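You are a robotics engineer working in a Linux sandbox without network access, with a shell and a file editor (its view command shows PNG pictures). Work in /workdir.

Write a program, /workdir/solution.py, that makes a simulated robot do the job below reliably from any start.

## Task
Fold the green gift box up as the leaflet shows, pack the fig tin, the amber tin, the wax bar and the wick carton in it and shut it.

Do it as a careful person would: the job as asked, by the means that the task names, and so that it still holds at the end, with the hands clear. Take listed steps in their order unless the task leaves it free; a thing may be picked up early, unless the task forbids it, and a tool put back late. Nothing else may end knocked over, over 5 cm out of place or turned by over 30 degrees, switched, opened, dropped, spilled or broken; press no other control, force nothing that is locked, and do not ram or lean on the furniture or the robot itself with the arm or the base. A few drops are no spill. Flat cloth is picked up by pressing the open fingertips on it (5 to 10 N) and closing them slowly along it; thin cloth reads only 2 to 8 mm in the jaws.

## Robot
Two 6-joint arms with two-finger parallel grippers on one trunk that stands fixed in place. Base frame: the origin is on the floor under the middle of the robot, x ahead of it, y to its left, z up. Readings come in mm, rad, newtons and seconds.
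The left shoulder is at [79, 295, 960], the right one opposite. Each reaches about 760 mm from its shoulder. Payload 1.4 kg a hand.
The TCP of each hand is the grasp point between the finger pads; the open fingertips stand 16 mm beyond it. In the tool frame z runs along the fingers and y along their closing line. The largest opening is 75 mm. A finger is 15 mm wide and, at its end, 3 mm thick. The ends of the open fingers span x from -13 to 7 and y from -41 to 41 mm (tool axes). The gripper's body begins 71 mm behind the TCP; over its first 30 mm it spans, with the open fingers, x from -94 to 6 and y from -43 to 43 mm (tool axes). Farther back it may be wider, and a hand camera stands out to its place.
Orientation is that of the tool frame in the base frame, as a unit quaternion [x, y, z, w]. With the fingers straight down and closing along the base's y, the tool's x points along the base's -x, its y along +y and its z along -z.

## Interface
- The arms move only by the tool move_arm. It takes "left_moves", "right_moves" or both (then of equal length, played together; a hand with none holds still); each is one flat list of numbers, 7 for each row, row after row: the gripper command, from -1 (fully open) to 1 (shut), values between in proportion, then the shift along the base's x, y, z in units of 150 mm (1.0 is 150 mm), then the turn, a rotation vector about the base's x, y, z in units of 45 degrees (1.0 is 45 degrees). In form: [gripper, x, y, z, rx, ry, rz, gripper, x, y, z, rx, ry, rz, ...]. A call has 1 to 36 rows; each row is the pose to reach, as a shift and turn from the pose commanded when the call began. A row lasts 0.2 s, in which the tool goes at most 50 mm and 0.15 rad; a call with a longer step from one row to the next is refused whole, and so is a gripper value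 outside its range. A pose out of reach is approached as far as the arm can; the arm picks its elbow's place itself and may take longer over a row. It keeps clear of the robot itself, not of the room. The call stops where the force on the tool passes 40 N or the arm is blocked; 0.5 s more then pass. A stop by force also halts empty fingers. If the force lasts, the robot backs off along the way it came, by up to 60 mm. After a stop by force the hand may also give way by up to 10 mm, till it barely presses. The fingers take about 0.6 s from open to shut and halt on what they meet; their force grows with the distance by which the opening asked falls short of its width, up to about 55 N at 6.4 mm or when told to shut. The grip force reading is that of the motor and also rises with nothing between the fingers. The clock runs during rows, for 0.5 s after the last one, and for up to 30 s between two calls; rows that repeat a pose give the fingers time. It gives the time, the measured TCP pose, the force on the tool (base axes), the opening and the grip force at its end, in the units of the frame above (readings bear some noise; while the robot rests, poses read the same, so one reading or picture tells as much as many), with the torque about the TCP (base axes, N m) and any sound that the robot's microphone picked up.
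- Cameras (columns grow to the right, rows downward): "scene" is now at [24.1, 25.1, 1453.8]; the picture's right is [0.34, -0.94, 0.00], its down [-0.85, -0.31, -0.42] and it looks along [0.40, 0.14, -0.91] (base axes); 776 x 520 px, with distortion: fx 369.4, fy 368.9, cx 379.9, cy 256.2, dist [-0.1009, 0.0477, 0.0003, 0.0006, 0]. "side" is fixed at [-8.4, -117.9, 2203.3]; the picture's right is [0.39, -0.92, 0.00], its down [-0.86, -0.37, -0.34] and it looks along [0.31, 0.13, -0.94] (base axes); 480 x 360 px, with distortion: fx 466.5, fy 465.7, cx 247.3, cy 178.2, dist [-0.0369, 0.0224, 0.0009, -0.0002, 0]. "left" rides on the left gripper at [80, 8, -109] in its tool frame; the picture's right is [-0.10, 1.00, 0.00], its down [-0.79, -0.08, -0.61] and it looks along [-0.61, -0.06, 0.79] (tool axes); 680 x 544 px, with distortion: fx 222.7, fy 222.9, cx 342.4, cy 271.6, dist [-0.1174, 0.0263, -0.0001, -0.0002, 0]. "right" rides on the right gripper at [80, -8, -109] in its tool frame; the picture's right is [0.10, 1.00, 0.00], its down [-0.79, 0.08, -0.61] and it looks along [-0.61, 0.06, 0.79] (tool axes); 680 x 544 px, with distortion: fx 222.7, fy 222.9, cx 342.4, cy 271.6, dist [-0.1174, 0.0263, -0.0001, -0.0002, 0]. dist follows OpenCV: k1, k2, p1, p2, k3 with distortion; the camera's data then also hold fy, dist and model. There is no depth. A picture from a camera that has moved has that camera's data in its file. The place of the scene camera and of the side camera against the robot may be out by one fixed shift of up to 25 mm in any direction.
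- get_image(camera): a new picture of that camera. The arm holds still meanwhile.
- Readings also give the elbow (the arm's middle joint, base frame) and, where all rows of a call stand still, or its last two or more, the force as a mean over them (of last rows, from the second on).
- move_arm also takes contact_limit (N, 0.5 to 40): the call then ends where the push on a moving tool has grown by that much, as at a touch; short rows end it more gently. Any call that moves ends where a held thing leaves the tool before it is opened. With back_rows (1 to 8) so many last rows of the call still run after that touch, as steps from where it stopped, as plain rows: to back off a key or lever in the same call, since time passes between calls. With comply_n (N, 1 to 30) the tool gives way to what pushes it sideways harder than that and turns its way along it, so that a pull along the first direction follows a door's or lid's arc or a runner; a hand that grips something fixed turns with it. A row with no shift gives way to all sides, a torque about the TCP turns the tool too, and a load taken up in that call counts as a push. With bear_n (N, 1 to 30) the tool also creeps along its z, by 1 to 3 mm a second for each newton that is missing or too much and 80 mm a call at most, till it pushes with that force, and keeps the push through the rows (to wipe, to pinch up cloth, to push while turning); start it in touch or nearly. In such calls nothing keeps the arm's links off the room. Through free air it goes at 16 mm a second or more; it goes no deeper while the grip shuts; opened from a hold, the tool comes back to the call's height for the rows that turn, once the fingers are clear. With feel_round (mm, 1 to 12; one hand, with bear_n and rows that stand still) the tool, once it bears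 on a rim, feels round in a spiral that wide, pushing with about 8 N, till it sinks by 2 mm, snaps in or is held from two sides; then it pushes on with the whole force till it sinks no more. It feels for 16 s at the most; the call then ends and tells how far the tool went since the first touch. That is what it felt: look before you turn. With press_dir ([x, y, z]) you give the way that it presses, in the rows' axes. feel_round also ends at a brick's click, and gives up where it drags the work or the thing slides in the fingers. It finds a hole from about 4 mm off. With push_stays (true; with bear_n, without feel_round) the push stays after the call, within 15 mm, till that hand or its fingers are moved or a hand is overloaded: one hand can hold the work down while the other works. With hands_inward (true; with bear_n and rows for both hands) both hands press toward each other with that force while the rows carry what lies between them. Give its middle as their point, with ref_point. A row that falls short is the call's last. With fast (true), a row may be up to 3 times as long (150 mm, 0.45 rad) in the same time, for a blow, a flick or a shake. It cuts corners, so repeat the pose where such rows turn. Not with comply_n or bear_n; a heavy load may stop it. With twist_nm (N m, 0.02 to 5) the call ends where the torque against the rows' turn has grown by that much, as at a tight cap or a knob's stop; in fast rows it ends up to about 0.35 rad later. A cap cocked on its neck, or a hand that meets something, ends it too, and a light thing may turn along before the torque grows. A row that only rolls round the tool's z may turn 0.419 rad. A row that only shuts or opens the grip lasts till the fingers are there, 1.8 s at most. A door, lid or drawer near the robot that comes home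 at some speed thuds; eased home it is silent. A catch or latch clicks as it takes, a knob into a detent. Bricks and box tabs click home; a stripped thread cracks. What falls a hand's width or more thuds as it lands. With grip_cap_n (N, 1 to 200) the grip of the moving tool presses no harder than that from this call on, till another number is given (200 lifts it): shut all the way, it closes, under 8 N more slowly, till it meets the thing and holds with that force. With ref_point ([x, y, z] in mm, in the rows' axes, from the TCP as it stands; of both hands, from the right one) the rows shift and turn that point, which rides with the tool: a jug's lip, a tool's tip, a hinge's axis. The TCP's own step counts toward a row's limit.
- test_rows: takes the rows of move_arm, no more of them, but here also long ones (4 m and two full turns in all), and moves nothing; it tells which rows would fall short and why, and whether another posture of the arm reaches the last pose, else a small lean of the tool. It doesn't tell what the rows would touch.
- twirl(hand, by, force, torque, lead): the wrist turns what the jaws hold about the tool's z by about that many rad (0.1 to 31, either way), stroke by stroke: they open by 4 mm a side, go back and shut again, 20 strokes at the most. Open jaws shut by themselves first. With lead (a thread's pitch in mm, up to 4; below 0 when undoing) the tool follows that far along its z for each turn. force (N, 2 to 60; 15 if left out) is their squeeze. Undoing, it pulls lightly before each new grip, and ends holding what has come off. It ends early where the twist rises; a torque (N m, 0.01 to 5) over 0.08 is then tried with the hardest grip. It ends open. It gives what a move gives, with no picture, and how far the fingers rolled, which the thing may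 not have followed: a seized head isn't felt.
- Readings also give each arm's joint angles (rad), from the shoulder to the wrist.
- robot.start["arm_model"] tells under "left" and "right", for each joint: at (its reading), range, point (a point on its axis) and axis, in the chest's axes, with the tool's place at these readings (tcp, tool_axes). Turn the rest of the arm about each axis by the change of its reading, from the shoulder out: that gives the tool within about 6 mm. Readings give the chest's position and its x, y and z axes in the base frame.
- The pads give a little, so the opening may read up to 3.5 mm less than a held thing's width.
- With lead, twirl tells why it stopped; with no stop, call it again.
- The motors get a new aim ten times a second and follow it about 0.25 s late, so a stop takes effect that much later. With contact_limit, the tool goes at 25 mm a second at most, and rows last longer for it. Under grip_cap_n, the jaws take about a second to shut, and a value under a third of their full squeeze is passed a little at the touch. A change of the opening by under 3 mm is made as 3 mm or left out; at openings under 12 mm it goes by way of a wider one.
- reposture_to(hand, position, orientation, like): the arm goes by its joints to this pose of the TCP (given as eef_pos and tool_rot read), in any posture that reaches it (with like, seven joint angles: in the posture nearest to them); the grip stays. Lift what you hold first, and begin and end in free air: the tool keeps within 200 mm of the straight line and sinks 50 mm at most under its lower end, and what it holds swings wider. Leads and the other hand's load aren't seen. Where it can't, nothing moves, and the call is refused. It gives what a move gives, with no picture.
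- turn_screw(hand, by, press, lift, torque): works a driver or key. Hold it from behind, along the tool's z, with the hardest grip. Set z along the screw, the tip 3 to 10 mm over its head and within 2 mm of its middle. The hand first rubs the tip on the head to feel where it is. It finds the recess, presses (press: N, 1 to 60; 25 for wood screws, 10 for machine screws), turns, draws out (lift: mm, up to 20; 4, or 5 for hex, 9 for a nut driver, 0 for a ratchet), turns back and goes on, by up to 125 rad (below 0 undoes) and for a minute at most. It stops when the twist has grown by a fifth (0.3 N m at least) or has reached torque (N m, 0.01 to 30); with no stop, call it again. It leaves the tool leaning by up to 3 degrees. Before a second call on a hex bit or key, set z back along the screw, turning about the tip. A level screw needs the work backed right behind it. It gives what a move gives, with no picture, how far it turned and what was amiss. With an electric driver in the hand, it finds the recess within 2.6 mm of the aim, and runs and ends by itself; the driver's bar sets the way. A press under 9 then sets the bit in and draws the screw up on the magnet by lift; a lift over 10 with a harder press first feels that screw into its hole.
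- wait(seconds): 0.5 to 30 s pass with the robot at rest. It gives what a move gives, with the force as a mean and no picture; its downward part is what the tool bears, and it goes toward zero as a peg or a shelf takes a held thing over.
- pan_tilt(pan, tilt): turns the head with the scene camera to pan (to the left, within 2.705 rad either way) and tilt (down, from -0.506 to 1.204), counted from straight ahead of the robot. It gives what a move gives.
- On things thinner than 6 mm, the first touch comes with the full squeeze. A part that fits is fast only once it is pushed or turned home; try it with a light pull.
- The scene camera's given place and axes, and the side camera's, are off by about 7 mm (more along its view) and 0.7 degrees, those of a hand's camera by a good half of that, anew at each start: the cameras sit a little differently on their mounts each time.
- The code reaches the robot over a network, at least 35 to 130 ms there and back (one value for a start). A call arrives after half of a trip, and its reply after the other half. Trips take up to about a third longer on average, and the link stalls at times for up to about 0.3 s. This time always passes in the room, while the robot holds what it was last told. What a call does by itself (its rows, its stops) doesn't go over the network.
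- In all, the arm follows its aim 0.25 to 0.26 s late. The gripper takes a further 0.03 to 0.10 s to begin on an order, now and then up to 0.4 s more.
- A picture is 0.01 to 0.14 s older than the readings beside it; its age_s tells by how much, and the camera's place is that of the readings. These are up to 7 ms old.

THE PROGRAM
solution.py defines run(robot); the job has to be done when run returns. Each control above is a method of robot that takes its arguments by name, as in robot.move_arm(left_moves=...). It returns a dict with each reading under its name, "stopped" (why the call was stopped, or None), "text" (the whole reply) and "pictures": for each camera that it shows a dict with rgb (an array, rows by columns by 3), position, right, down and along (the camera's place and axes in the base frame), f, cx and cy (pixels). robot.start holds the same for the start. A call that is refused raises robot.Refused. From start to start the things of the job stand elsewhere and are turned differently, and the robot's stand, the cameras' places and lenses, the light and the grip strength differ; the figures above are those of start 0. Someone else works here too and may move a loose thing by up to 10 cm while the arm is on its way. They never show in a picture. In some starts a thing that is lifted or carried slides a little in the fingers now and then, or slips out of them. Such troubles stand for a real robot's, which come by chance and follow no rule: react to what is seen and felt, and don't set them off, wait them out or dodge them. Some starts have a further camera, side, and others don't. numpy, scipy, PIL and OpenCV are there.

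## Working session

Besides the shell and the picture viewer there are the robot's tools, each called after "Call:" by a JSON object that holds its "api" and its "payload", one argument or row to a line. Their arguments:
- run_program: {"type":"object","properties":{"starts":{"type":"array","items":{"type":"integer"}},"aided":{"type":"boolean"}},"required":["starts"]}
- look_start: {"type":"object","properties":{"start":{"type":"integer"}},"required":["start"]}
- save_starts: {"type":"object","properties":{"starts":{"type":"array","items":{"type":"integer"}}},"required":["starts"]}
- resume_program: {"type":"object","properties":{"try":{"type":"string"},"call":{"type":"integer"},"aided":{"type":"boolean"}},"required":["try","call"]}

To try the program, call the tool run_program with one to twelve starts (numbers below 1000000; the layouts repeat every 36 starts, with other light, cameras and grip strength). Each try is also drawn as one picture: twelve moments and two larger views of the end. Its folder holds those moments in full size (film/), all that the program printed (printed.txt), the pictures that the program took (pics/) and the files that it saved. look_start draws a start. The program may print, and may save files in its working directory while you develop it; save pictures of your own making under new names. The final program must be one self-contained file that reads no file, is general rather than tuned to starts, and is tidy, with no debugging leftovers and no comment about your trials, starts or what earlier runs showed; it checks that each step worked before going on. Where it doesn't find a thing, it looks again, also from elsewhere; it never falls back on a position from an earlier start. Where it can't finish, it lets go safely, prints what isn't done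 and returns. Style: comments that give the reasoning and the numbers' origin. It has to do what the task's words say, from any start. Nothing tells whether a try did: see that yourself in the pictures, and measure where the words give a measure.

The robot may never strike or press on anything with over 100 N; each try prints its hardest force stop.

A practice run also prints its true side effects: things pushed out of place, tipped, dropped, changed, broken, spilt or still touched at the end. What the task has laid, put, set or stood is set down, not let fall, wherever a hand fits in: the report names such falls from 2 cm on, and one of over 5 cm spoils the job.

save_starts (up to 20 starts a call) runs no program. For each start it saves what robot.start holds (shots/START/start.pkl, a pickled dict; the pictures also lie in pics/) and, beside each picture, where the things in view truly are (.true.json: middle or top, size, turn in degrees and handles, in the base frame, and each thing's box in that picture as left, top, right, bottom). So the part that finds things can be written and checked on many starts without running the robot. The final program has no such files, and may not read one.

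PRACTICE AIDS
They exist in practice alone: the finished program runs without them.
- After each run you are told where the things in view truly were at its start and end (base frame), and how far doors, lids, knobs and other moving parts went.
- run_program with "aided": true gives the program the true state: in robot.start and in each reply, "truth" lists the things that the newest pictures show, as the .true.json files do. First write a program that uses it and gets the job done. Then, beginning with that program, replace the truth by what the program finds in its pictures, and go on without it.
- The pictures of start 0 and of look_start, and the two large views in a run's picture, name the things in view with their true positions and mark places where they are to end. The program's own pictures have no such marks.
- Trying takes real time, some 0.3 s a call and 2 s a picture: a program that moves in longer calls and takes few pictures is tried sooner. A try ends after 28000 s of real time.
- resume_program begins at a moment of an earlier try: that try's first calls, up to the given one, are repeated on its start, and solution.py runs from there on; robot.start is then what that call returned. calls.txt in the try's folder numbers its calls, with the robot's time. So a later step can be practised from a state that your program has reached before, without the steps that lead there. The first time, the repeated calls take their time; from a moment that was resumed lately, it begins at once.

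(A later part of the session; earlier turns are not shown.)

```bash
cd /workdir && sed -n 331,352p runs/122_start73/log.txt | cut -c1-220; echo ...; sed -n 466,494p runs/122_start73/log.txt | cut -c1-220; echo ...; sed -n 519,596p runs/122_start73/log.txt | cut -c1-220; cat new/dev.py
```

```text
TRY put the amber tin aside 0 call 293
 . 294  l [-62 -0 22] is [-62 -3 21] F [-3 -3 1] w24.1 g0  
 . 295  l [-105 -0 80] is [-106 -1 78] F [2 4 -0] w24.1 g0  
 . 296  l [-228 -15 171] is [-227 -14 168] F [2 2 -0] w24.1 g0  bw=22
 . 297  r [260 17 55] is [261 13 56] F [-1 0 2] w70.9 g0  
   sight 298 amber tin 0.72 [400 -266 3] off [-10 -6] z 749.0 tilt 0
 . 299  r [260 17 12] is [261 14 9] F [-0 -2 2] w70.9 g0  
 . 300  r [260 17 3] is [261 13 -0] F [0 -0 1] w70.9 g0  
 . 301  r [260 17 3] is [261 12 -2] F [-0 -1 2] w48.2 g8  
LIMIT right -9.0
 . 301  r [183 216 123] is [261 12 -2] F [-0 -1 2] w48.2 g8  
BLOCKED the right arm is too short
 . 302  r [260 17 132] is [262 14 129] F [-0 0 -2] w48.2 g8  
 . 303  r [260 17 14] is [263 14 9] F [0 0 1] w47.9 g11  
 . 304  r [260 17 3] is [262 12 2] F [0 -1 3] w47.9 g10  
 . 305  r [260 17 4] is [262 11 1] F [-1 -3 1] w64.1 g0  
 . 306  r [260 17 70] is [261 14 67] F [1 0 -1] w64.1 g0  
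 . 307  r [260 17 70] is [262 14 67] F [0 -0 -1] w74.9 g0  
 . 308  r [221 -26 171] is [223 -30 169] F [0 -1 -2] w74.9 g0  
   sight 309 amber tin 0.95 [400 -261 172] off [-10 0] z 749.0 tilt 0
  => put the amber tin aside False | rw=58 rbe=89 f=55 bw=22 rs=92 lw=59 lbe=92 rfe=90 ls=89 fw=89 wt=88 iw=91 lfe=90
TRY put the amber tin aside 1 call 309
...
TRY crease the right wing 0 call 396
 . 397  r [214 -76 167] is [215 -78 164] F [1 4 1] w56.9 g0  
 . 398  l [-62 -0 80] is [-63 1 80] F [-3 -3 0] w37.1 g0  
   look 399 l  150/209 [1 -0 0] box [388 1] -78 off [6 -10 1] -1.9  
 . 400  l [-63 0 22] is [-64 1 24] F [1 1 1] w37.1 g0  
 . 401  l [-63 0 22] is [-64 1 24] F [-0 -0 2] w7.2 g57  
 . 402  l [-62 0 22] is [-61 1 24] F [3 3 -0] w7.2 g57  BOX[383 27 741 -75 0]
   look 403 s  302/317  box [389 18] -77 off [6 -9 1] -1.7  
 . 404  l [-62 0 22] is [-63 -1 24] F [-3 -3 -0] w24.1 g0  
 . 405  l [-106 -0 80] is [-107 -0 80] F [4 5 -2] w24.1 g0  
 . 406  l [-208 17 169] is [-209 16 166] F [0 -1 -1] w24.1 g0  
 . 407  r [168 -73 114] is [169 -74 111] F [-1 6 0] w74.9 g0  
   look 408 r  200/246 [0 -1 1] box [391 20] -77 off [8 -7 1] -1.6 rw=58(58) 
 . 409  r [188 -73 7] is [188 -76 4] F [-0 -1 1] w74.9 g0  BOX[384 23 765 -75 21]
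 . 410  r [188 -73 3] is [188 -79 1] F [-1 -1 22] w74.9 g0  
 . 411  r [188 -67 7] is [188 -73 5] F [-1 -2 18] w65.2 g0  rw=72
 . 412  r [188 -62 13] is [189 -66 12] F [-1 -4 16] w58.3 g0  rw=90
 . 413  r [188 -56 16] is [189 -61 13] F [-1 -4 14] w50.4 g0  rw=105
    STOP 414 row 3 (right hand): the force on the tool passed its limit 
 . 414  r [188 -49 13] is [186 -55 14] F [-1 5 1] w34.2 g0 ['stops so far: 1, the hardest at 40 N', 'stopped in row 3 (right hand): the force on the tool passed its limit at 40 N (the readings are from after the stop); t
BLOCKED stopped in row 3 (right hand): the force on the tool passed its limit at 40 N (the readings are from after the stop); the commanded pose is now the measured one
LIMIT right 0.01
 . 415  r [186 -55 14] is [185 -58 24] F [-0 -10 9] w73.8 g0 ['stops so far: 1, the hardest at 40 N'] rw=64 BOX[389 24 765 -74 21]
LIMIT right 0.0
 . 416  r [230 -88 170] is [233 -89 165] F [-1 3 0] w74.9 g0 ['stops so far: 1, the hardest at 40 N'] rw=62 BOX[388 16 741 -82 0]
   look 417 s  348/397  box [394 11] -84 off [6 -5 1] -2.2 rw=100(62) l=1(-1) OFF
  => crease the right wing True | rw=62 rbe=89 f=55 bw=22 rs=92 lw=96 lbe=91 rfe=90 ls=89 fw=89 wt=87 iw=92 lfe=90
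SAVED fold_lid_flaps at call 417
TRY slide the box into reach 0 call 417
...
TRY pack the amber tin 0 call 438
 . 439  r [281 -89 55] is [283 -90 50] F [-1 -0 2] w71.3 g0 ['stops so far: 1, the hardest at 40 N'] 
   sight 440 amber tin 0.96 [386 -285 -0] off [-16 -4] z 749.0 tilt 0
 . 441  r [290 -95 12] is [294 -99 5] F [-1 0 3] w71.3 g0 ['stops so far: 1, the hardest at 40 N'] 
 . 442  r [290 -95 3] is [293 -99 1] F [2 -5 14] w71.3 g0 ['stops so far: 1, the hardest at 40 N'] 
 . 443  r [290 -95 3] is [290 -97 1] F [1 -4 9] w47.9 g13 ['stops so far: 1, the hardest at 40 N'] 
 . 444  r [307 100 42] is [310 97 36] F [-1 -4 0] w47.9 g13 ['stops so far: 1, the hardest at 40 N'] 
 . 445  r [307 100 14] is [309 97 7] F [-0 -4 1] w47.9 g13 ['stops so far: 1, the hardest at 40 N'] 
 . 446  r [307 100 3] is [308 98 0] F [0 -2 3] w47.9 g13 ['stops so far: 1, the hardest at 40 N'] 
 . 447  r [307 100 4] is [308 99 0] F [-1 -2 1] w64.1 g0 ['stops so far: 1, the hardest at 40 N'] 
 . 448  r [307 100 70] is [307 97 60] F [1 1 -2] w64.1 g0 ['stops so far: 1, the hardest at 40 N'] 
   sight 449 amber tin 0.95 [581 -260 41] off [-14 -12] z 749.0 tilt 0
 . 450  r [225 -109 170] is [228 -109 166] F [1 3 0] w64.1 g0 ['stops so far: 1, the hardest at 40 N'] 
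   look 451 s  333/381  box [417 19] -77 off [7 -10 1] -1.5 rw=100(62) OFF
   sight 452 amber tin 0.88 [583 -259 20] off [-11 -11] z 749.0 tilt 0
  => pack the amber tin False | rw=62 rbe=89 f=55 bw=22 rs=92 lw=96 lbe=91 rfe=90 ls=89 fw=89 wt=86 iw=93 lfe=90
TRY pack the amber tin 1 call 452
 . 453  r [307 102 55] is [310 103 53] F [-0 1 1] w69.8 g0 ['stops so far: 1, the hardest at 40 N'] 
   sight 454 amber tin 0.96 [582 -263 47] off [-12 -15] z 749.0 tilt 0
 . 455  r [311 100 12] is [312 99 8] F [0 2 1] w69.8 g0 ['stops so far: 1, the hardest at 40 N'] 
 . 456  r [311 100 3] is [312 98 -2] F [-1 -3 2] w69.8 g0 ['stops so far: 1, the hardest at 40 N'] 
 . 457  r [311 100 3] is [313 100 -2] F [-0 -0 3] w48.2 g14 ['stops so far: 1, the hardest at 40 N'] 
 . 458  r [28 -40 118] is [33 -42 113] F [2 -2 -1] w48.2 g14 ['stops so far: 1, the hardest at 40 N'] 
   look 459 r  162/173 [-1 1 0] box [417 19] -77 off [7 -10 1] -1.5 rw=100(62) OFF
 . 460  r [34 -40 14] is [38 -42 8] F [-1 0 1] w48.2 g13 ['stops so far: 1, the hardest at 40 N'] 
 . 461  r [34 -40 3] is [38 -41 3] F [1 -2 4] w48.2 g14 ['stops so far: 1, the hardest at 40 N'] 
 . 462  r [34 -40 4] is [38 -41 3] F [1 -2 2] w54.4 g1 ['stops so far: 1, the hardest at 40 N'] 
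 . 463  r [34 -40 70] is [39 -39 61] F [0 0 -3] w54.4 g0 ['stops so far: 1, the hardest at 40 N'] 
   sight 464 amber tin 0.66 [382 -16 173] off [-3 7] z 752.0 tilt 0
  => pack the amber tin True | rw=62 rbe=89 f=55 bw=22 rs=92 lw=96 lbe=91 rfe=90 ls=89 fw=89 wt=86 iw=93 lfe=90
TRY pack the wax bar 0 call 464
 . 465  r [225 -110 169] is [227 -109 162] F [-0 3 0] w54.4 g0 ['stops so far: 1, the hardest at 40 N'] 
 . 466  l [-366 275 55] is [-370 273 60] F [1 -5 1] w58.0 g0 ['stops so far: 1, the hardest at 40 N'] 
   sight 467 wax bar 0.95 [617 444 21] off [16 3] z 749.0 tilt 0
LIMIT left -0.19
 . 468  l [-372 287 12] is [-374 292 21] F [0 5 0] w58.0 g0 ['stops so far: 1, the hardest at 40 N'] 
LIMIT left -0.07
 . 469  l [-372 287 3] is [-374 286 6] F [1 -2 1] w58.0 g0 ['stops so far: 1, the hardest at 40 N'] 
LIMIT left -0.05
 . 470  l [-372 287 3] is [-375 289 7] F [0 -2 1] w35.6 g14 ['stops so far: 1, the hardest at 40 N'] 
LIMIT left -9.0
 . 470  l [3 48 70] is [-375 289 7] F [0 -2 1] w35.6 g14 ['stops so far: 1, the hardest at 40 N'] 
BLOCKED the left arm is too short
LIMIT left -0.05
 . 471  l [-370 237 131] is [-371 231 119] F [0 -1 -3] w35.6 g14 ['stops so far: 1, the hardest at 40 N'] 
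LIMIT left -0.17
 . 472  l [-372 287 14] is [-375 285 10] F [0 -0 -1] w35.6 g14 ['stops so far: 1, the hardest at 40 N'] 
LIMIT left -0.08
 . 473  l [-372 287 3] is [-375 289 6] F [-0 6 4] w35.6 g14 ['stops so far: 1, the hardest at 40 N'] 
LIMIT left -0.06
 . 474  l [-372 287 4] is [-372 289 7] F [0 -2 0] w51.5 g0 ['stops so far: 1, the hardest at 40 N'] 
LIMIT left -9.0
 . 474  l [-372 287 70] is [-372 289 7] F [0 -2 0] w51.5 g0 ['stops so far: 1, the hardest at 40 N'] 
LIMIT left -0.06
 . 475  l [-372 287 4] is [-373 290 7] F [1 -2 1] w74.5 g0 ['stops so far: 1, the hardest at 40 N'] 
LIMIT left -0.06
 . 476  l [-213 -13 169] is [-216 -22 164] F [-1 -3 -3] w74.5 g0 ['stops so far: 1, the hardest at 40 N'] 
   sight 477 wax bar 0.61 [391 -34 8] off [-207 -478] z 749.0 tilt 0
  => pack the wax bar True | rw=62 rbe=89 f=55 bw=22 rs=92 lw=96 lbe=91 rfe=90 ls=89 fw=89 wt=86 iw=93 lfe=90
TRY pack the wick carton 0 call 477
 . 478  l [-317 133 55] is [-321 134 57] F [1 1 1] w52.2 g0 ['stops so far: 1, the hardest at 40 N'] 
   sight 479 wick carton 0.97 [482 361 117] off [10 3] z 749.0 tilt 0
 . 480  l [-320 138 12] is [-320 137 13] F [-0 1 2] w52.2 g0 ['stops so far: 1, the hardest at 40 N'] 
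 . 481  l [-320 138 3] is [-321 138 4] F [1 -1 2] w52.2 g0 ['stops so far: 1, the hardest at 40 N'] 
 . 482  l [-320 138 3] is [-321 137 3] F [1 -0 2] w29.2 g14 ['stops so far: 1, the hardest at 40 N'] 
 . 483  l [3 7 70] is [2 4 69] F [-4 -3 -0] w29.2 g15 ['stops so far: 1, the hardest at 40 N'] 
   look 484 l  115/166 [-1 -0 0] box [417 19] -78 off [7 -10 1] -1.5  
 . 485  l [1 7 14] is [-0 6 13] F [0 0 2] w29.2 g15 ['stops so far: 1, the hardest at 40 N'] 
 . 486  l [1 7 3] is [-0 6 9] F [0 -0 4] w29.2 g15 ['stops so far: 1, the hardest at 40 N'] 
 . 487  l [1 7 4] is [-1 6 9] F [-1 -2 2] w35.3 g0 ['stops so far: 1, the hardest at 40 N'] 
 . 488  l [1 7 70] is [-1 5 66] F [-0 -0 -2] w35.3 g0 ['stops so far: 1, the hardest at 40 N'] 
   sight 489 wick carton 0.90 [425 8 102] off [3 -11] z 751.0 tilt 0
  => pack the wick carton True | rw=62 rbe=89 f=55 bw=22 rs=92 lw=96 lbe=91 rfe=90 ls=89 fw=89 wt=86 iw=93 lfe=90
SAVED pack_goods at call 489
 . 490  l [-214 -13 158] is [-216 -12 158] F [1 4 -0] w35.3 g0 ['stops so far: 1, the hardest at 40 N'] 
   look 491 s  327/379  box [417 19] -77 off [7 -10 1] -1.5 rw=100(62) OFF
TRY shut the lid 0 call 491
 . 492  l [-63 0 80] is [-60 -0 80] F [-2 -4 -0] w35.3 g0 ['stops so far: 1, the hardest at 40 N'] 
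import pickle, glob
LOG=open('log.txt','w')
def log(*a): print(*a,file=LOG,flush=True)
np.set_printoptions(linewidth=200,formatter={'float':lambda x:'%.0f'%x})
def f1(v,n=1): return '['+' '.join('%.*f'%(n,x) for x in v)+']'
def short(n): return ''.join(w[0] for w in n.split())
LONG={short(n):n for n in FOLDS}; LONG.update(lf='flap',llw='left wing',rlw='right wing')
def draw(view,folds,sc=1):
    im=cv2.resize(np.clip(view.rgb*min(2.2,150/np.percentile(view.rgb,75)),0,255).astype(np.uint8),None,fx=sc,fy=sc,interpolation=cv2.INTER_CUBIC)
    for n,(Rn,tn) in frames(folds).items():
        poly=PANELS[n][3]; pts=np.vstack([np.linspace(a,b,8) for a,b in zip(poly,np.roll(poly,-1,0))])
        uv=np.clip((view.project(np.c_[pts,0*pts[:,0]]@Rn.T+tn)+.5)*sc-.5,-5000,5000)
        cv2.polylines(im,[(uv*16).astype(np.int32)],True,(255,0,255),1,cv2.LINE_AA,4)
    return im
class Tap:
    def __init__(s,robot): s.r=robot; s.start=robot.start; s.Refused=robot.Refused; s.truth={}; s.n=0; s.fresh=set(); s.take(robot.start)
    def take(s,r):
        t=r.get('truth') or []
        t=t.get('things',[]) if isinstance(t,dict) else t
        if t: s.fresh={x['name'][15:].replace('lid ','') for x in t}
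        for x in t: s.truth[x['name']]=x
    def __getattr__(s,k):
        def f(**kw):
            r=getattr(s.r,k)(**kw); s.n+=1; s.take(r)
            for l in r.get('text','').split('\n'):
                if re.search('click|sound|heard|thud|crack',l): log('    SOUND',s.n,l[:150])
            if r.get('stopped'): log('    STOP',s.n,r['stopped'][11:70])
            return r
        return f
_best_fit,LAST=best_fit,[None,None]
_fit_blank=fit_blank
def fit_blank(view,*a):
    LAST[0]=view; return _fit_blank(view,*a)
def best_fit(fits):
    f=_best_fit(fits)
    if LAST[1] is None or f and f.fits.mean()>max(LAST[1].fits.mean(),.55)+.08: LAST[1]=f
    return f
class DevRig(Rig):
    def force(s,h): return np.array(s.reply.get(h+'_mean force',s.reply[h+'_ft_force']))@s.box()[0]
    quiet=False; cheat=False
    def restore(s,run,name):
        d=pickle.load(open(sorted(glob.glob(f'/workdir/runs/{run}*/state_{name}.pkl'))[0],'rb')); tr=s.robot.truth
        s.robot.n=d.pop('_n'); s.robot.truth=d.pop('_truth'); s.robot.truth.update(tr); s.__dict__.update(d)
    def save(s,name,say=True):
        d={k:v for k,v in s.__dict__.items() if k not in ('robot','reply','last','q')}; d['_n']=s.robot.n; d['_truth']=s.robot.truth
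        pickle.dump(d,open(f'state_{name}.pkl','wb'))
        if say: log('SAVED',name,'at call',s.robot.n)
    def tfolds(s):
        return {n[15:].replace('lid ','') :t['now'] for n,t in s.robot.truth.items() if n.startswith('green') and 'now' in t}
    def angles(s):
        now={short(n):a for n,a in s.tfolds().items()}; old=s.__dict__.setdefault('told',{}); b=s.robot.truth.get('green gift box')
        out=['%s=%.0f'%(n,a) for n,a in sorted(now.items()) if abs(a-old.get(n,0))>1.4]; old.update({n:a for n,a in now.items() if abs(a-old.get(n,0))>1.4})
        if now.get('fw',0)>80 and now.get('iw',0)>80 and now.get('bw',0)<5:
            a=np.cumsum([now[k] for k in ('fw','wt','iw')]); tip=(-65.5,.75)+sum(l*ruler(x)*(-1,1) for l,x in zip((48.6,5.9,48),a)); out=['TIP',f1(tip),f1([now[k] for k in ('fw','wt','iw')])]
        if b:
            c=np.r_[b['centre'],wrap(b['yaw']+90),b['tilt']]
            if np.abs(c-old.get('box',0)).max()>1.1: out.append('BOX'+str(c)); old['box']=c
        return ' '.join(out)
    def tbox(s):
        b=s.robot.truth.get('green gift box')
        if not b: return ''
        B,o=s.box(); return 'box %s %.0f off %s %.1f%s'%(o[:2],np.degrees(s.x[35]),o+.75*Z-b['centre'],wrap(np.degrees(s.x[35])-b['yaw']-90),' tilt %s'%b['tilt'] if b['tilt'] else '')
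    def look(s,name,loose=None,guesses=({},),view=None):
        p0=s.where(name) if name in HANDS else 0; before=dict(s.folds); fit='RAISED'; LAST[1]=None
        try:
            fit=Rig.look(s,name,loose,guesses,view); return fit
        finally:
            v,f=LAST; tf=s.tfolds()
            pickle.dump((name,s.pic,v.R,v.t,before,s.folds,tf,f and (f.correction,f.folds),s.robot.truth.get('green gift box')),open('look_%03d.pkl'%s.robot.n,'wb'))
            bad=[n for n in FOLDS if n in tf and n in s.robot.fresh and abs(s.folds[n]-tf[n])>5]
            log('   look',s.robot.n,name[0],'NONE' if fit is None else fit if fit=='RAISED' else '','%d/%d'%(f.fits.sum(),len(f.fits)) if f else '',s.where(name)-p0 if name in HANDS else '',s.tbox(),
                ' '.join('%s=%.0f(%.0f)'%(short(n),s.folds[n],tf.get(n,np.nan)) for n in {*(loose or ()),*bad}),'OFF' if bad else '')
    def resid(s,h):
        q=inverse(h,*s.aim[h][:2]); e=q-s.error(h,q,s.x)-s.q[h]
        log('   resid',h[0],1000*e,'slack',f1(s.slack[h]/FRICTION),'q',f1(q))
    def picture(s,name):
        v=Rig.picture(s,name); s.pic=s.robot.n; return v
    def move(s,ways,note='',pt=TIP,**kw):
        B,o=s.box(); rows=s.sample(ways,kw.get('step',30),kw.get('turn',.11))
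        for h in rows:
            m=min(leeway(s.joints(h,*r)) for r in rows[h])
            if m<0.04: log('LIMIT',h,round(m,2))
        try: Rig.move(s,ways,**kw)
        finally:
            r=s.reply
            extra=[l[:170].replace('hand out of reach, approached as far as the arm can','SHORT') for l in r['text'].split('\n') if not l.startswith(('t:','left_','right_','chest','head','left joints','right joints'))]
            for h in rows:
                p,R=rows[h][-1][:2]
                if extra or note or not s.quiet: log(' .',s.robot.n,note,h[0],(p+R@pt-o)@B,'is',s.where(h,pt),'F',s.force(h),'w%.1f g%.0f'%(s.opening(h),r[h+'_grip_force']),extra or '',s.angles())
def start(robot,state=None):
    r=DevRig(Tap(robot))
    if state: r.restore(*state)
    return r

import time,traceback
_attempt,_sight=attempt,sight
def attempt(rig,what,step,check,tries=5):
    done=rig.__dict__.setdefault('done',set()); c=[0]
    if what in done and 'aside' not in what: return
    def st():
        log('TRY',what,c[0],'call',rig.robot.n); c[0]+=1; rig.save('%d'%rig.robot.n,False)
        try: step()
        except Blocked as e: log('BLOCKED',e); raise
    def ch():
        try: ok=check()
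        except Blocked as e: log('BLOCKED in check',e); raise
        log('  =>',what,ok,'|',' '.join('%s=%.0f'%(short(n),a) for n,a in rig.tfolds().items() if abs(a)>3)); return ok
    _attempt(rig,what,st,ch,tries); done.add(what)
def sight(rig,name,view,least=0.8):
    pose,q=locate_good(view,name,lambda place: inside_table(rig,place)>0); t=rig.robot.truth.get(name); b=rig.robot.truth.get('green gift box')
    ok=_sight(rig,name,view,least)
    log('   sight',rig.robot.n,name,'%.2f'%q,pose if pose is not None else '',*(('off',pose[:2]-t['centre'][:2]-(rig.box()[1]-b['centre'])[:2],'z',t['centre'][2],'tilt',t['tilt']) if t and pose is not None else ()))
    return ok
def devrun(robot,state=None,last=None,quiet=False):
    r=start(robot,state); r.quiet=quiet; stages=list(STAGES.values()); names=[f.__name__ for f in stages]; t0=time.time()
    try:
        for f in stages[0 if not state else names.index(state[1])+1 if state[1] in names else r.stage:names.index(last)+1 if last else None]:
            r.stage=stages.index(f); f(r); r.save(f.__name__)
            if f is survey: log('PLAN',r.table,r.leaflet,r.first,*r.stands.values())
        let_go(r); log('END OK')
    except Exception as e:
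        log('END',type(e).__name__,e); log(traceback.format_exc()[-900:] if not isinstance(e,Unfinished) else '')
    r.picture('scene'); b=r.robot.truth.get('green gift box')
    if b: log('FINAL',' '.join('%s=%.0f'%(short(n),a) for n,a in r.tfolds().items()),*[(np.array(t['centre'])-b['centre'])@rz(b['yaw']+90) for t in map(r.robot.truth.get,GOODS) if t],'calls',r.robot.n,'%.0fs'%(time.time()-t0))

def pick(robot,*states):
    for run,call in states:
        for l in open(glob.glob(f'/workdir/runs/{run}*/calls.txt')[0]):
            w=l.split()
            if w and w[0]==str(call) and abs(float(w[1])-robot.start['t'])<0.06: return run,str(call)
    raise SystemExit('no state %s'%robot.start['t'])
```

```bash
cd /workdir && cat new/b_wfind.py; cat tmp/t20.py; cat tmp/v.py
```

```text
# ---------------------------------------------------------------- finding things

# The table is searched in a plan view of these cells (base frame).
CELL = 4
PLAN = np.stack(np.meshgrid(np.arange(0, 1000.0, CELL), np.arange(-640, 800.0, CELL), TABLE, indexing="ij"), -1)[:, :, 0]
TABLE_SIZE = np.array([584, 944])   # measured; its edges run along the base's axes

# The leaflet is an A3 sheet that leans back. Its frame: origin at the right end of its foot, y along
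# the foot. The lower six of its green drawings, measured on it: middle, width and height.
SHEET_SIZE, SHEET = (420, 297), np.array([Y, ry(30) @ Z])
DRAWINGS = [(np.array([s, t]) + np.array([(-1, -1), (1, -1), (1, 1), (-1, 1)]) * (w / 2, h / 2)) @ SHEET for s, t, w, h in (
    (108, 43, 85, 66), (306, 45, 85, 56), (58, 136, 66, 42), (160, 136, 52, 50), (258, 125, 46, 46), (352, 131, 56, 42))]


def brick(length, width, height):
    return np.array(list(product((-0.5, 0.5), repeat=3))) * (length, width, height)


def drum(width, height):
    return np.array([width / 2 * heading(a) + z * Z for a in range(0, 360, 15) for z in (-height / 2, height / 2)])


# name: corners round its middle (measured), hue (degrees from red toward yellow), how far that may be out, chroma
GOODS = {
    "fig tin": (drum(49, 19), -23, 26, 0.3),
    "amber tin": (drum(49, 19), 54, 12, 0.8),
    "wax bar": (brick(70, 36, 18), 76, 24, 0.17),
    "wick carton": (brick(88, 30, 18), 26, 15, 0.7),
}


def plan_view(view, image):
    """A one-channel image of a view, laid on the table; nan where the table is out of sight."""
    px = view.project(PLAN).astype(np.float32)
    # The top of the arms' plate reaches to x = 170 at z = 855.
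    over_plate = view.t[0] + (PLAN[..., 0] - view.t[0]) * (view.t[2] - 855) / (view.t[2] - TABLE) < 182
    hidden = ~view.shows(PLAN) | over_plate & (view.t[0] < 170)
    return np.where(hidden, np.nan, cv2.remap(image, px[..., 0], px[..., 1], cv2.INTER_LINEAR))


def greenness(view):
    """In plan: 1 on green, -1 on what is light and not green, 0 where a dark hand may hide something."""
    r, g, _ = np.moveaxis(view.rgb, -1, 0)
    green = (g - r) / (g + r + 10) > 0.09
    return np.nan_to_num(plan_view(view, np.where(green, 1, -1.0 * (g > 0.45 * view.light)).astype(np.float32)))


def cast(view, polygons, pose, corner, size):
    """The cells, counted from a corner, that polygons at a pose (x, y, yaw) cover as seen from the view."""
    cells = np.zeros(size, np.float32)
    for polygon in polygons:
        p = polygon @ rz(pose[2]).T + (*pose[:2], TABLE)
        p = view.t + (p - view.t) * ((TABLE - view.t[2]) / (p[:, 2:] - view.t[2]))
        cv2.fillPoly(cells, [np.round(16 * (p[:, 1::-1] - corner[::-1]) / CELL).astype(np.int32)], 1, shift=4)
    return cells


def locate(view, green, polygons, guess, yaws, half=110):
    """The pose (x, y, yaw) at which polygons best cover the green and have none round them.
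    The guess only sets the perspective."""
    padded, best = cv2.copyMakeBorder(green, *[half] * 4, cv2.BORDER_CONSTANT), (-np.inf,)
    for yaw in yaws:
        inside = cast(view, polygons, (*guess[:2], yaw), np.array(guess[:2]) - half * CELL, (2 * half + 1,) * 2)
        score = cv2.matchTemplate(padded, 2 * inside - cv2.dilate(inside, np.ones((7, 7))), cv2.TM_CCORR)
        i, j = np.unravel_index(score.argmax(), score.shape)
        if score[i, j] > best[0]:
            best = score[i, j], np.array([*PLAN[i, j, :2], yaw])
    return best[1]


def card(folds):
    """All panels' outlines in the box's frame."""
    return [np.c_[PANELS[name][3], 0 * PANELS[name][3][:, 0]] @ R.T + t for name, (R, t) in frames(folds).items()]


def locate_box(view, folds, guess):
    green, polygons = greenness(view), card(folds)
    pose = locate(view, green, polygons, guess, range(0, 360, 6))
    return locate(view, green, polygons, pose, pose[2] + np.arange(-6, 7))


def locate_leaflet(view, box):
    """The pose of the leaflet's foot, from the green that is not the blank's. It faces the robot, within 24 degrees."""
    green = greenness(view) * (1 - cv2.dilate(cast(view, card({}), box, PLAN[0, 0, :2], PLAN.shape[:2]), np.ones((5, 5))))
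    pose = 600, 150
    for step in (8, 4, 2):
        pose = locate(view, green, DRAWINGS, pose, range(-24, 25, step), 130)
    return pose


def locate_table(view, inside):
    """The table's near right corner: where a rectangle of its size has the most contrast along its edges."""
    level = plan_view(view, np.log(view.rgb.mean(-1) + 5))
    m, n = TABLE_SIZE // CELL
    rise = [np.nan_to_num(np.roll(level, -1, axis) - np.roll(level, 1, axis)) for axis in (0, 1)]
    across, along = (cv2.GaussianBlur(cv2.boxFilter(np.clip(r, -0.15, 0.15), -1, size, anchor=(0, 0), normalize=False), (3, 3), 0)
                     for r, size in zip(rise, ((n, 1), (1, m))))
    score = across[:-m, :-n] - across[m:, :-n] + along[:-m, :-n] - 0.5 * along[:-m, n:]
    corners = PLAN[:-m, :-n, :2]
    for point in inside:
        score[((corners > point) | (corners + TABLE_SIZE < point)).any(-1)] = -np.inf
    return corners[np.unravel_index(score.argmax(), score.shape)]


def patches(view, name):
    """Outlines (pixels) of the patches that have a thing's hue, cut at several strengths of colour."""
    _, hue, spread, chroma = GOODS[name]
    r, g, b = np.moveaxis(cv2.GaussianBlur(view.rgb, (0, 0), 0.7) / (view.rgb.mean(-1, keepdims=True) + 5), -1, 0)
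    colour = (r - g + 1j * ((r + g) / 2 - b)) * np.exp(-1j * np.radians(hue))
    for share in (0.25, 0.4, 0.55, 0.7):
        mask = ((np.abs(np.angle(colour, True)) < spread) & (np.abs(colour) > share * chroma)).astype(np.uint8)
        mask = cv2.morphologyEx(cv2.morphologyEx(mask, cv2.MORPH_CLOSE, np.ones((3, 3))), cv2.MORPH_OPEN, np.ones((4, 4)))
        for outline in cv2.findContours(mask, cv2.RETR_EXTERNAL, cv2.CHAIN_APPROX_NONE)[0]:
            if len(outline) > 30 and outline.min() > 0 and (outline.max(0) + 1 < mask.shape[::-1]).all():
                yield outline[:, 0].astype(np.float32)


def hull(view, corners):
    px = view.project(corners)
    return px[cv2.convexHull(px.astype(np.float32), returnPoints=False)[:, 0]]


def outside(polygon, points):
    """How far points lie outside a convex polygon; negative inside it."""
    normal = (np.roll(polygon, -1, 0) - polygon)[:, ::-1] * (1, -1)
    normal /= np.linalg.norm(normal, axis=1, keepdims=True) + 1e-9
    return (points @ normal.T - (polygon * normal).sum(1)).max(1)


def on_level(view, pixels, z):
    """Where the rays of pixels meet a level plane."""
    rays = view.rays(pixels)
    return view.t[:2] + rays[:, :2] * ((z - view.t[2]) / np.minimum(rays[:, 2:], -1e-3))


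def fit_good(view, outline, shape, start, glare):
    """Fits the outline of a thing that lies flat to a patch; with glare, its top may lack from the patch
    in part or whole. Returns its x, y and yaw, and how well the two cover each other (1 at best)."""
    points, doubt = outline[::1 + len(outline) // 80], np.array([20, 20, 30])

    def outlines(pose):
        corners = shape @ rz(pose[2]).T + (*pose[:2], TABLE + shape[:, 2].max())
        return hull(view, corners), hull(view, corners[shape[:, 2] > 0])

    def misses(x):
        # A patch ends half a pixel inside the true outline, give or take x[0].
        whole, top = outlines(start + doubt * x[1:])
        miss = outside(whole, points) + 0.5 + 0.3 * x[0]
        if glare:
            miss = np.maximum(miss, np.minimum(0.5 - outside(top, points), 0))
        return np.r_[miss / (1 + miss ** 2 / 2) ** 0.3, x]

    def areas(pose):
        patch, whole, top = (cv2.fillPoly(np.zeros(view.rgb.shape[:2], np.uint8), [np.round(16 * p).astype(np.int32)], 1, shift=4) > 0
                             for p in (outline, *outlines(pose)))
        return (patch & ~top, whole & ~top) if glare else (patch, whole)

    patch, thing = areas(start)
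    if not 0.5 < patch.sum() / (thing.sum() + 1) < 1.5:
        return None, 0
    pose = start + doubt * least_squares(misses, np.zeros(4), max_nfev=25).x[1:]
    patch, thing = areas(pose)
    return pose, (patch & thing).sum() / ((patch | thing).sum() + 1)


def locate_good(view, name, allowed):
    """A thing that lies flat, with its middle at an allowed place: its x, y, yaw and the goodness of the fit."""
    shape, fits = GOODS[name][0], [(None, 0)]
    for outline in patches(view, name):
        middle, (a, b), yaw = cv2.minAreaRect(on_level(view, outline, TABLE + shape[:, 2].max()).astype(np.float32))
        if max(a, b) < 200 and allowed(np.array(middle)):
            fits.append(fit_good(view, outline, shape, np.array([*middle, yaw + 90 * (a < b)]), False))
            # A tin's lid may mirror the window and then has no colour; from close by, its wall tells enough.
            # The foot of that wall lies one radius nearer to the camera than the middle.
            if "tin" in name and len(outline) > 70:
                foot, away = on_level(view, outline, TABLE), (middle - view.t[:2]) / np.linalg.norm(middle - view.t[:2])
                middle = middle + away * (((foot - middle) @ away).min() + shape[:, 0].max())
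                fits.append(fit_good(view, outline, shape, np.array([*middle, 0]), True))
    return max(fits, key=lambda fit: fit[1])

import sys,pickle,glob,re; sys.path.insert(0,'/workdir')
import os; os.chdir('/workdir/tmp')
from solution import *
def load(run,name):
    r=Rig.__new__(Rig); r.adrift=set(); r.barred={h:[] for h in HANDS}; d=pickle.load(open(f'/workdir/runs/{run}/state_{name}.pkl','rb')); r.__dict__.update(d); return r
def at_try(run,what): return load(run,re.search('TRY '+what+r' call (\d+)',open(f'/workdir/runs/{run}/log.txt').read())[1])
# v.py run n... : draws looks (prior=cyan not shown; fit=magenta)
exec(open('/workdir/tmp/lib.py').read())
ims=[]; d=rundir(sys.argv[1]); pics=[f for f in sorted(glob.glob(d+'/pics/*.png')) if '/000_' not in f]
def look(n):
    L=pickle.load(open(d+'/look_%03d.pkl'%n,'rb')); calls=[l for l in open(d+'/calls.txt') if 'get_image' in l]
    k=[int(l.split()[0].rstrip(':')) for l in calls]; k=k[len(k)-len(pics):]; v=View(loadpic(pics[k.index(L[1])])); v.given=v.R,v.t; v.R,v.t=L[2:4]; return v,L
if __name__=='__main__':
  for n in map(int,sys.argv[2:]):
    v,L=look(n)
    if L[7]: v.R,v.t=turned(L[7][0][3:])@v.R,v.t+L[7][0][:3]
    im=draw(v,L[7][1] if L[7] else L[5]); ims.append(cv2.resize(im[::-1,::-1] if L[0]!='scene' else im[:,48:728],(680,544)))
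  cv2.imwrite('tmp/a.png',np.hstack(ims)[...,::-1])
```

```bash
cd /workdir && ./U 122_start109 "TRY put the amber tin aside 0 call 2[0-9][0-9]" "TRY put the amber tin aside 2" 150 | head -50; grep -E "^(TRY|END|FINAL)" runs/122_start109/log.txt | tail -14 | cut -c1-200
```

```text
TRY turn the box 0 call 178
TRY fold and lock the front wall 0 call 186
TRY fold the back wall 0 call 250
TRY fold the left wing 0 call 266
TRY fold the right wing 0 call 278
TRY fold the flap 0 call 290
TRY put the amber tin aside 0 call 302
TRY put the amber tin aside 1 call 313
TRY put the amber tin aside 2 call 321
TRY put the amber tin aside 3 call 329
TRY put the amber tin aside 4 call 337
TRY put the amber tin aside 5 call 345
END Unfinished could not put the amber tin aside
FINAL lw=58 lbe=91 f=55 rw=58 l=2 rbe=91 bw=19 ls=89 rs=92 rfe=90 fw=89 wt=86 iw=93 lfe=90 [261 212 8] [247 81 8] [-429 239 8] [-394 86 8] calls 354 1218s
```

```bash
cd /workdir && grep -E "^(TRY|END|FINAL|BLOCKED|PLAN)|sight.*wick" runs/122_start105/log.txt | cut -c1-150
```

```text
   sight 22 wick carton 0.95 [198 342 83] off [-9 -6] z 749.0 tilt 0
PLAN [144 -292] [520 264 10] left [363 85 -10] [400   0   0] [400   0   0] [400   0   0] [400   0   0] [400   0   0] [380 100 -88] [380 100 -88] [ 370
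TRY fold the left side 0 call 22
TRY put the amber tin aside 0 call 47
TRY put the fig tin aside 0 call 58
TRY fold the right side 0 call 69
TRY fold the left front ear 0 call 103
TRY fold the left back ear 0 call 111
TRY fold the right front ear 0 call 119
TRY fold the right back ear 0 call 127
TRY put the wax bar aside 0 call 135
TRY turn the box 0 call 146
TRY fold and lock the front wall 0 call 154
BLOCKED stopped in row 4 (right hand): the force on the tool passed its limit at 40 N (the readings are from after the stop); the commanded pose is no
TRY fold and lock the front wall 1 call 181
TRY fold the back wall 0 call 237
TRY fold the left wing 0 call 253
TRY fold the right wing 0 call 265
TRY fold the flap 0 call 277
TRY crease the left wing 0 call 289
TRY crease the right wing 0 call 307
TRY slide the box into reach 0 call 330
TRY pack the fig tin 0 call 330
TRY pack the amber tin 0 call 342
TRY pack the wax bar 0 call 354
TRY pack the wick carton 0 call 367
   sight 369 wick carton 0.97 [199 348 83] off [-14 -1] z 749.0 tilt 0
   sight 375 wick carton 0.70 [266 333 37] off [-14 -1] z 755.0 tilt 90
   sight 378 wick carton 0.79 [270 337 35] off [-9 3] z 755.0 tilt 90
   sight 379 wick carton 0.75 [275 333 42] off [-5 -1] z 755.0 tilt 90
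   sight 380 wick carton 0.88 [276 346 44] off [-3 12] z 755.0 tilt 90
TRY pack the wick carton 1 call 380
   sight 382 wick carton 0.70 [269 333 43] off [-10 -1] z 755.0 tilt 90
BLOCKED the wick carton is not where it was
   sight 385 wick carton 0.74 [274 332 42] off [-5 -2] z 755.0 tilt 90
   sight 387 wick carton 0.80 [271 336 33] off [-8 2] z 755.0 tilt 90
   sight 388 wick carton 0.74 [274 332 42] off [-5 -1] z 755.0 tilt 90
   sight 389 wick carton 0.88 [276 345 45] off [-3 11] z 755.0 tilt 90
TRY pack the wick carton 2 call 389
   sight 391 wick carton 0.69 [269 333 43] off [-10 -1] z 755.0 tilt 90
BLOCKED the wick carton is not where it was
   sight 394 wick carton 0.74 [275 332 42] off [-4 -1] z 755.0 tilt 90
   sight 396 wick carton 0.79 [271 336 33] off [-8 2] z 755.0 tilt 90
   sight 397 wick carton 0.74 [275 333 42] off [-4 -1] z 755.0 tilt 90
   sight 398 wick carton 0.89 [276 345 44] off [-3 11] z 755.0 tilt 90
TRY pack the wick carton 3 call 398
   sight 400 wick carton 0.70 [270 333 42] off [-8 -0] z 755.0 tilt 90
BLOCKED the wick carton is not where it was
   sight 403 wick carton 0.74 [273 333 42] off [-6 -1] z 755.0 tilt 90
   sight 405 wick carton 0.80 [270 336 35] off [-8 3] z 755.0 tilt 90
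   sight 406 wick carton 0.74 [273 333 42] off [-6 -1] z 755.0 tilt 90
   sight 407 wick carton 0.87 [277 345 45] off [-2 12] z 755.0 tilt 90
TRY pack the wick carton 4 call 407
   sight 409 wick carton 0.69 [269 333 42] off [-10 -1] z 755.0 tilt 90
BLOCKED the wick carton is not where it was
   sight 412 wick carton 0.74 [274 332 42] off [-5 -2] z 755.0 tilt 90
   sight 414 wick carton 0.80 [270 336 35] off [-9 3] z 755.0 tilt 90
   sight 415 wick carton 0.74 [274 332 42] off [-5 -1] z 755.0 tilt 90
   sight 416 wick carton 0.90 [275 344 45] off [-4 10] z 755.0 tilt 90
TRY pack the wick carton 5 call 416
   sight 418 wick carton 0.69 [270 333 43] off [-9 -1] z 755.0 tilt 90
BLOCKED the wick carton is not where it was
   sight 421 wick carton 0.73 [274 332 42] off [-4 -1] z 755.0 tilt 90
   sight 423 wick carton 0.78 [270 338 35] off [-8 4] z 755.0 tilt 90
   sight 424 wick carton 0.74 [274 332 42] off [-4 -2] z 755.0 tilt 90
   sight 425 wick carton 0.89 [276 345 45] off [-2 11] z 755.0 tilt 90
TRY pack the wick carton 6 call 425
   sight 427 wick carton 0.69 [271 335 42] off [-8 1] z 755.0 tilt 90
BLOCKED the wick carton is not where it was
   sight 430 wick carton 0.74 [275 333 42] off [-4 -1] z 755.0 tilt 90
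   sight 432 wick carton 0.79 [270 337 35] off [-8 3] z 755.0 tilt 90
   sight 433 wick carton 0.73 [275 332 42] off [-4 -2] z 755.0 tilt 90
   sight 434 wick carton 0.89 [276 344 45] off [-3 10] z 755.0 tilt 90
TRY pack the wick carton 7 call 434
   sight 436 wick carton 0.69 [268 335 38] off [-11 1] z 755.0 tilt 90
BLOCKED the wick carton is not where it was
   sight 439 wick carton 0.75 [274 332 42] off [-5 -1] z 755.0 tilt 90
   sight 441 wick carton 0.79 [270 337 38] off [-8 4] z 755.0 tilt 90
   sight 442 wick carton 0.75 [275 333 42] off [-4 -1] z 755.0 tilt 90
   sight 443 wick carton 0.89 [276 343 44] off [-3 10] z 755.0 tilt 90
END Unfinished could not pack the wick carton
FINAL rfe=90 rs=90 lfe=90 ls=90 fw=89 wt=94 iw=85 rbe=91 lbe=91 bw=20 rw=94 lw=96 l=1 f=55 [-25 -42 11] [33 -43 11] [1 47 10] [-256 3 14] calls 444 13
```

```bash
cd /workdir && ./U 122_start109 "TRY put the amber tin aside 0 call 302" "TRY put the amber tin aside 2" 150 | head -50; echo; ./U 122_start105 "TRY pack the wick carton 0" "TRY pack the wick carton 1" 150; ls runs/122_start109/pics | tail -22 | tr '\n' ' '; grep get_image runs/122_start109/calls.txt | tail -22 | cut -c1-60
```

```text
TRY put the amber tin aside 0 call 302
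303  l [-62 -0 22] is [-63 -0 22] F [-3 -5 1] w24.3 g0  
304  l [-106 0 80] is [-107 1 80] F [1 3 -1] w24.3 g0  
305  l [-226 -21 162] is [-225 -20 163] F [0 4 -0] w24.3 g0  bw=19
306  r [260 9 55] is [262 6 52] F [-0 -0 2] w70.8 g0  
   sight 307 amber tin 0.00 
308  r [260 9 12] is [261 4 8] F [-1 -0 3] w70.8 g0  
309  r [260 9 3] is [262 4 -1] F [-0 -0 2] w70.8 g0  
310  r [260 9 3] is [262 5 -2] F [-0 -0 1]  
BLOCKED the amber tin is not between the fingers
311  r [260 9 3] is [262 5 -2] F [-0 -0 2]  
312  r [223 -31 162] is [225 -35 158] F [1 3 -0]  
   sight 313 amber tin 0.93 [469 -243 165] off [-10 -1] z 749.0 tilt 0
  => put the amber tin aside False | lw=58 lbe=91 f=55 rw=58 rbe=91 bw=19 ls=89 rs=92 rfe=90 fw=89 wt=86 iw=93 lfe=90
TRY put the amber tin aside 1 call 313
314  r [244 79 55] is [249 75 52] F [-1 -0 2] w71.1 g0  
   sight 315 amber tin 0.93 [466 -256 -8] off [-13 -13] z 749.0 tilt 0
316  r [257 76 12] is [260 74 23] F [-1 0 8] w71.1 g0  
317  r [257 76 3] is [260 73 22] F [-3 -3 12] w71.1 g0  
318  r [257 76 3] is [261 73 20] F [-3 -3 11] w0.0 g8  
BLOCKED the amber tin is not between the fingers
319  r [261 73 20] is [262 70 23] F [-2 4 3] w0.0 g9  
320  r [223 -31 162] is [225 -35 158] F [2 4 0] w0.0 g8  
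   sight 321 amber tin 0.94 [470 -244 167] off [-9 -2] z 749.0 tilt 0
  => put the amber tin aside False | lw=58 lbe=91 f=55 rw=58 rbe=91 bw=19 ls=89 rs=92 rfe=90 fw=89 wt=86 iw=93 lfe=90
TRY put the amber tin aside 2 call 321

TRY pack the wick carton 0 call 367
368  l [-275 -72 55] is [-272 -71 54] F [-1 -1 2] w73.6 g0  
   sight 369 wick carton 0.97 [199 348 83] off [-14 -1] z 749.0 tilt 0
370  l [-281 -70 5] is [-283 -82 14] F [0 -2 5] w73.9 g1  
371  l [-281 -70 5] is [-283 -74 6] F [-0 -0 2] w17.4 g14  
372  l [-268 19 5] is [-268 14 6] F [1 -3 2] w17.4 g13  
373  l [-268 19 5] is [-264 19 7] F [1 -3 2] w75.0 g0  
374  l [-268 19 70] is [-264 20 68] F [-1 1 -2] w75.0 g0  
   sight 375 wick carton 0.70 [266 333 37] off [-14 -1] z 755.0 tilt 90
376  l [-136 70 158] is [-135 69 155] F [-0 4 -1] w75.0 g0  
   look 377 s  401/465  box [307 80] -82 off [2 7 -1] 0.9 iw=90(85) OFF
   sight 378 wick carton 0.79 [270 337 35] off [-9 3] z 755.0 tilt 90
   sight 379 wick carton 0.75 [275 333 42] off [-5 -1] z 755.0 tilt 90
   sight 380 wick carton 0.88 [276 346 44] off [-3 12] z 755.0 tilt 90
  => pack the wick carton False | rfe=90 rs=90 lfe=90 ls=90 fw=89 wt=94 iw=85 rbe=91 lbe=91 bw=20 rw=94 lw=96 f=55
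TRY pack the wick carton 1 call 380
351_right.json 351_right.png 358_right.json 358_right.png 360_right.json 360_right.png 367_right.json 367_right.png 369_right.json 369_right.png 375_right.json 375_right.png 377_right.json 377_right.png 384_right.json 384_right.png 386_right.json 386_right.png 392_right.json 392_right.png 393_scene.json 393_scene.png 278 586.3 s get_image
280 592.0 s get_image
282 594.9 s get_image
288 605.9 s get_image
290 609.5 s get_image
292 613.5 s get_image
294 615.2 s get_image
300 625.0 s get_image
302 628.1 s get_image
307 639.2 s get_image
313 654.4 s get_image
315 660.0 s get_image
321 676.5 s get_image
323 682.1 s get_image
329 698.4 s get_image
331 704.1 s get_image
337 720.6 s get_image
339 726.1 s get_image
345 742.7 s get_image
347 748.3 s get_image
353 764.8 s get_image
354 765.3 s get_image
```

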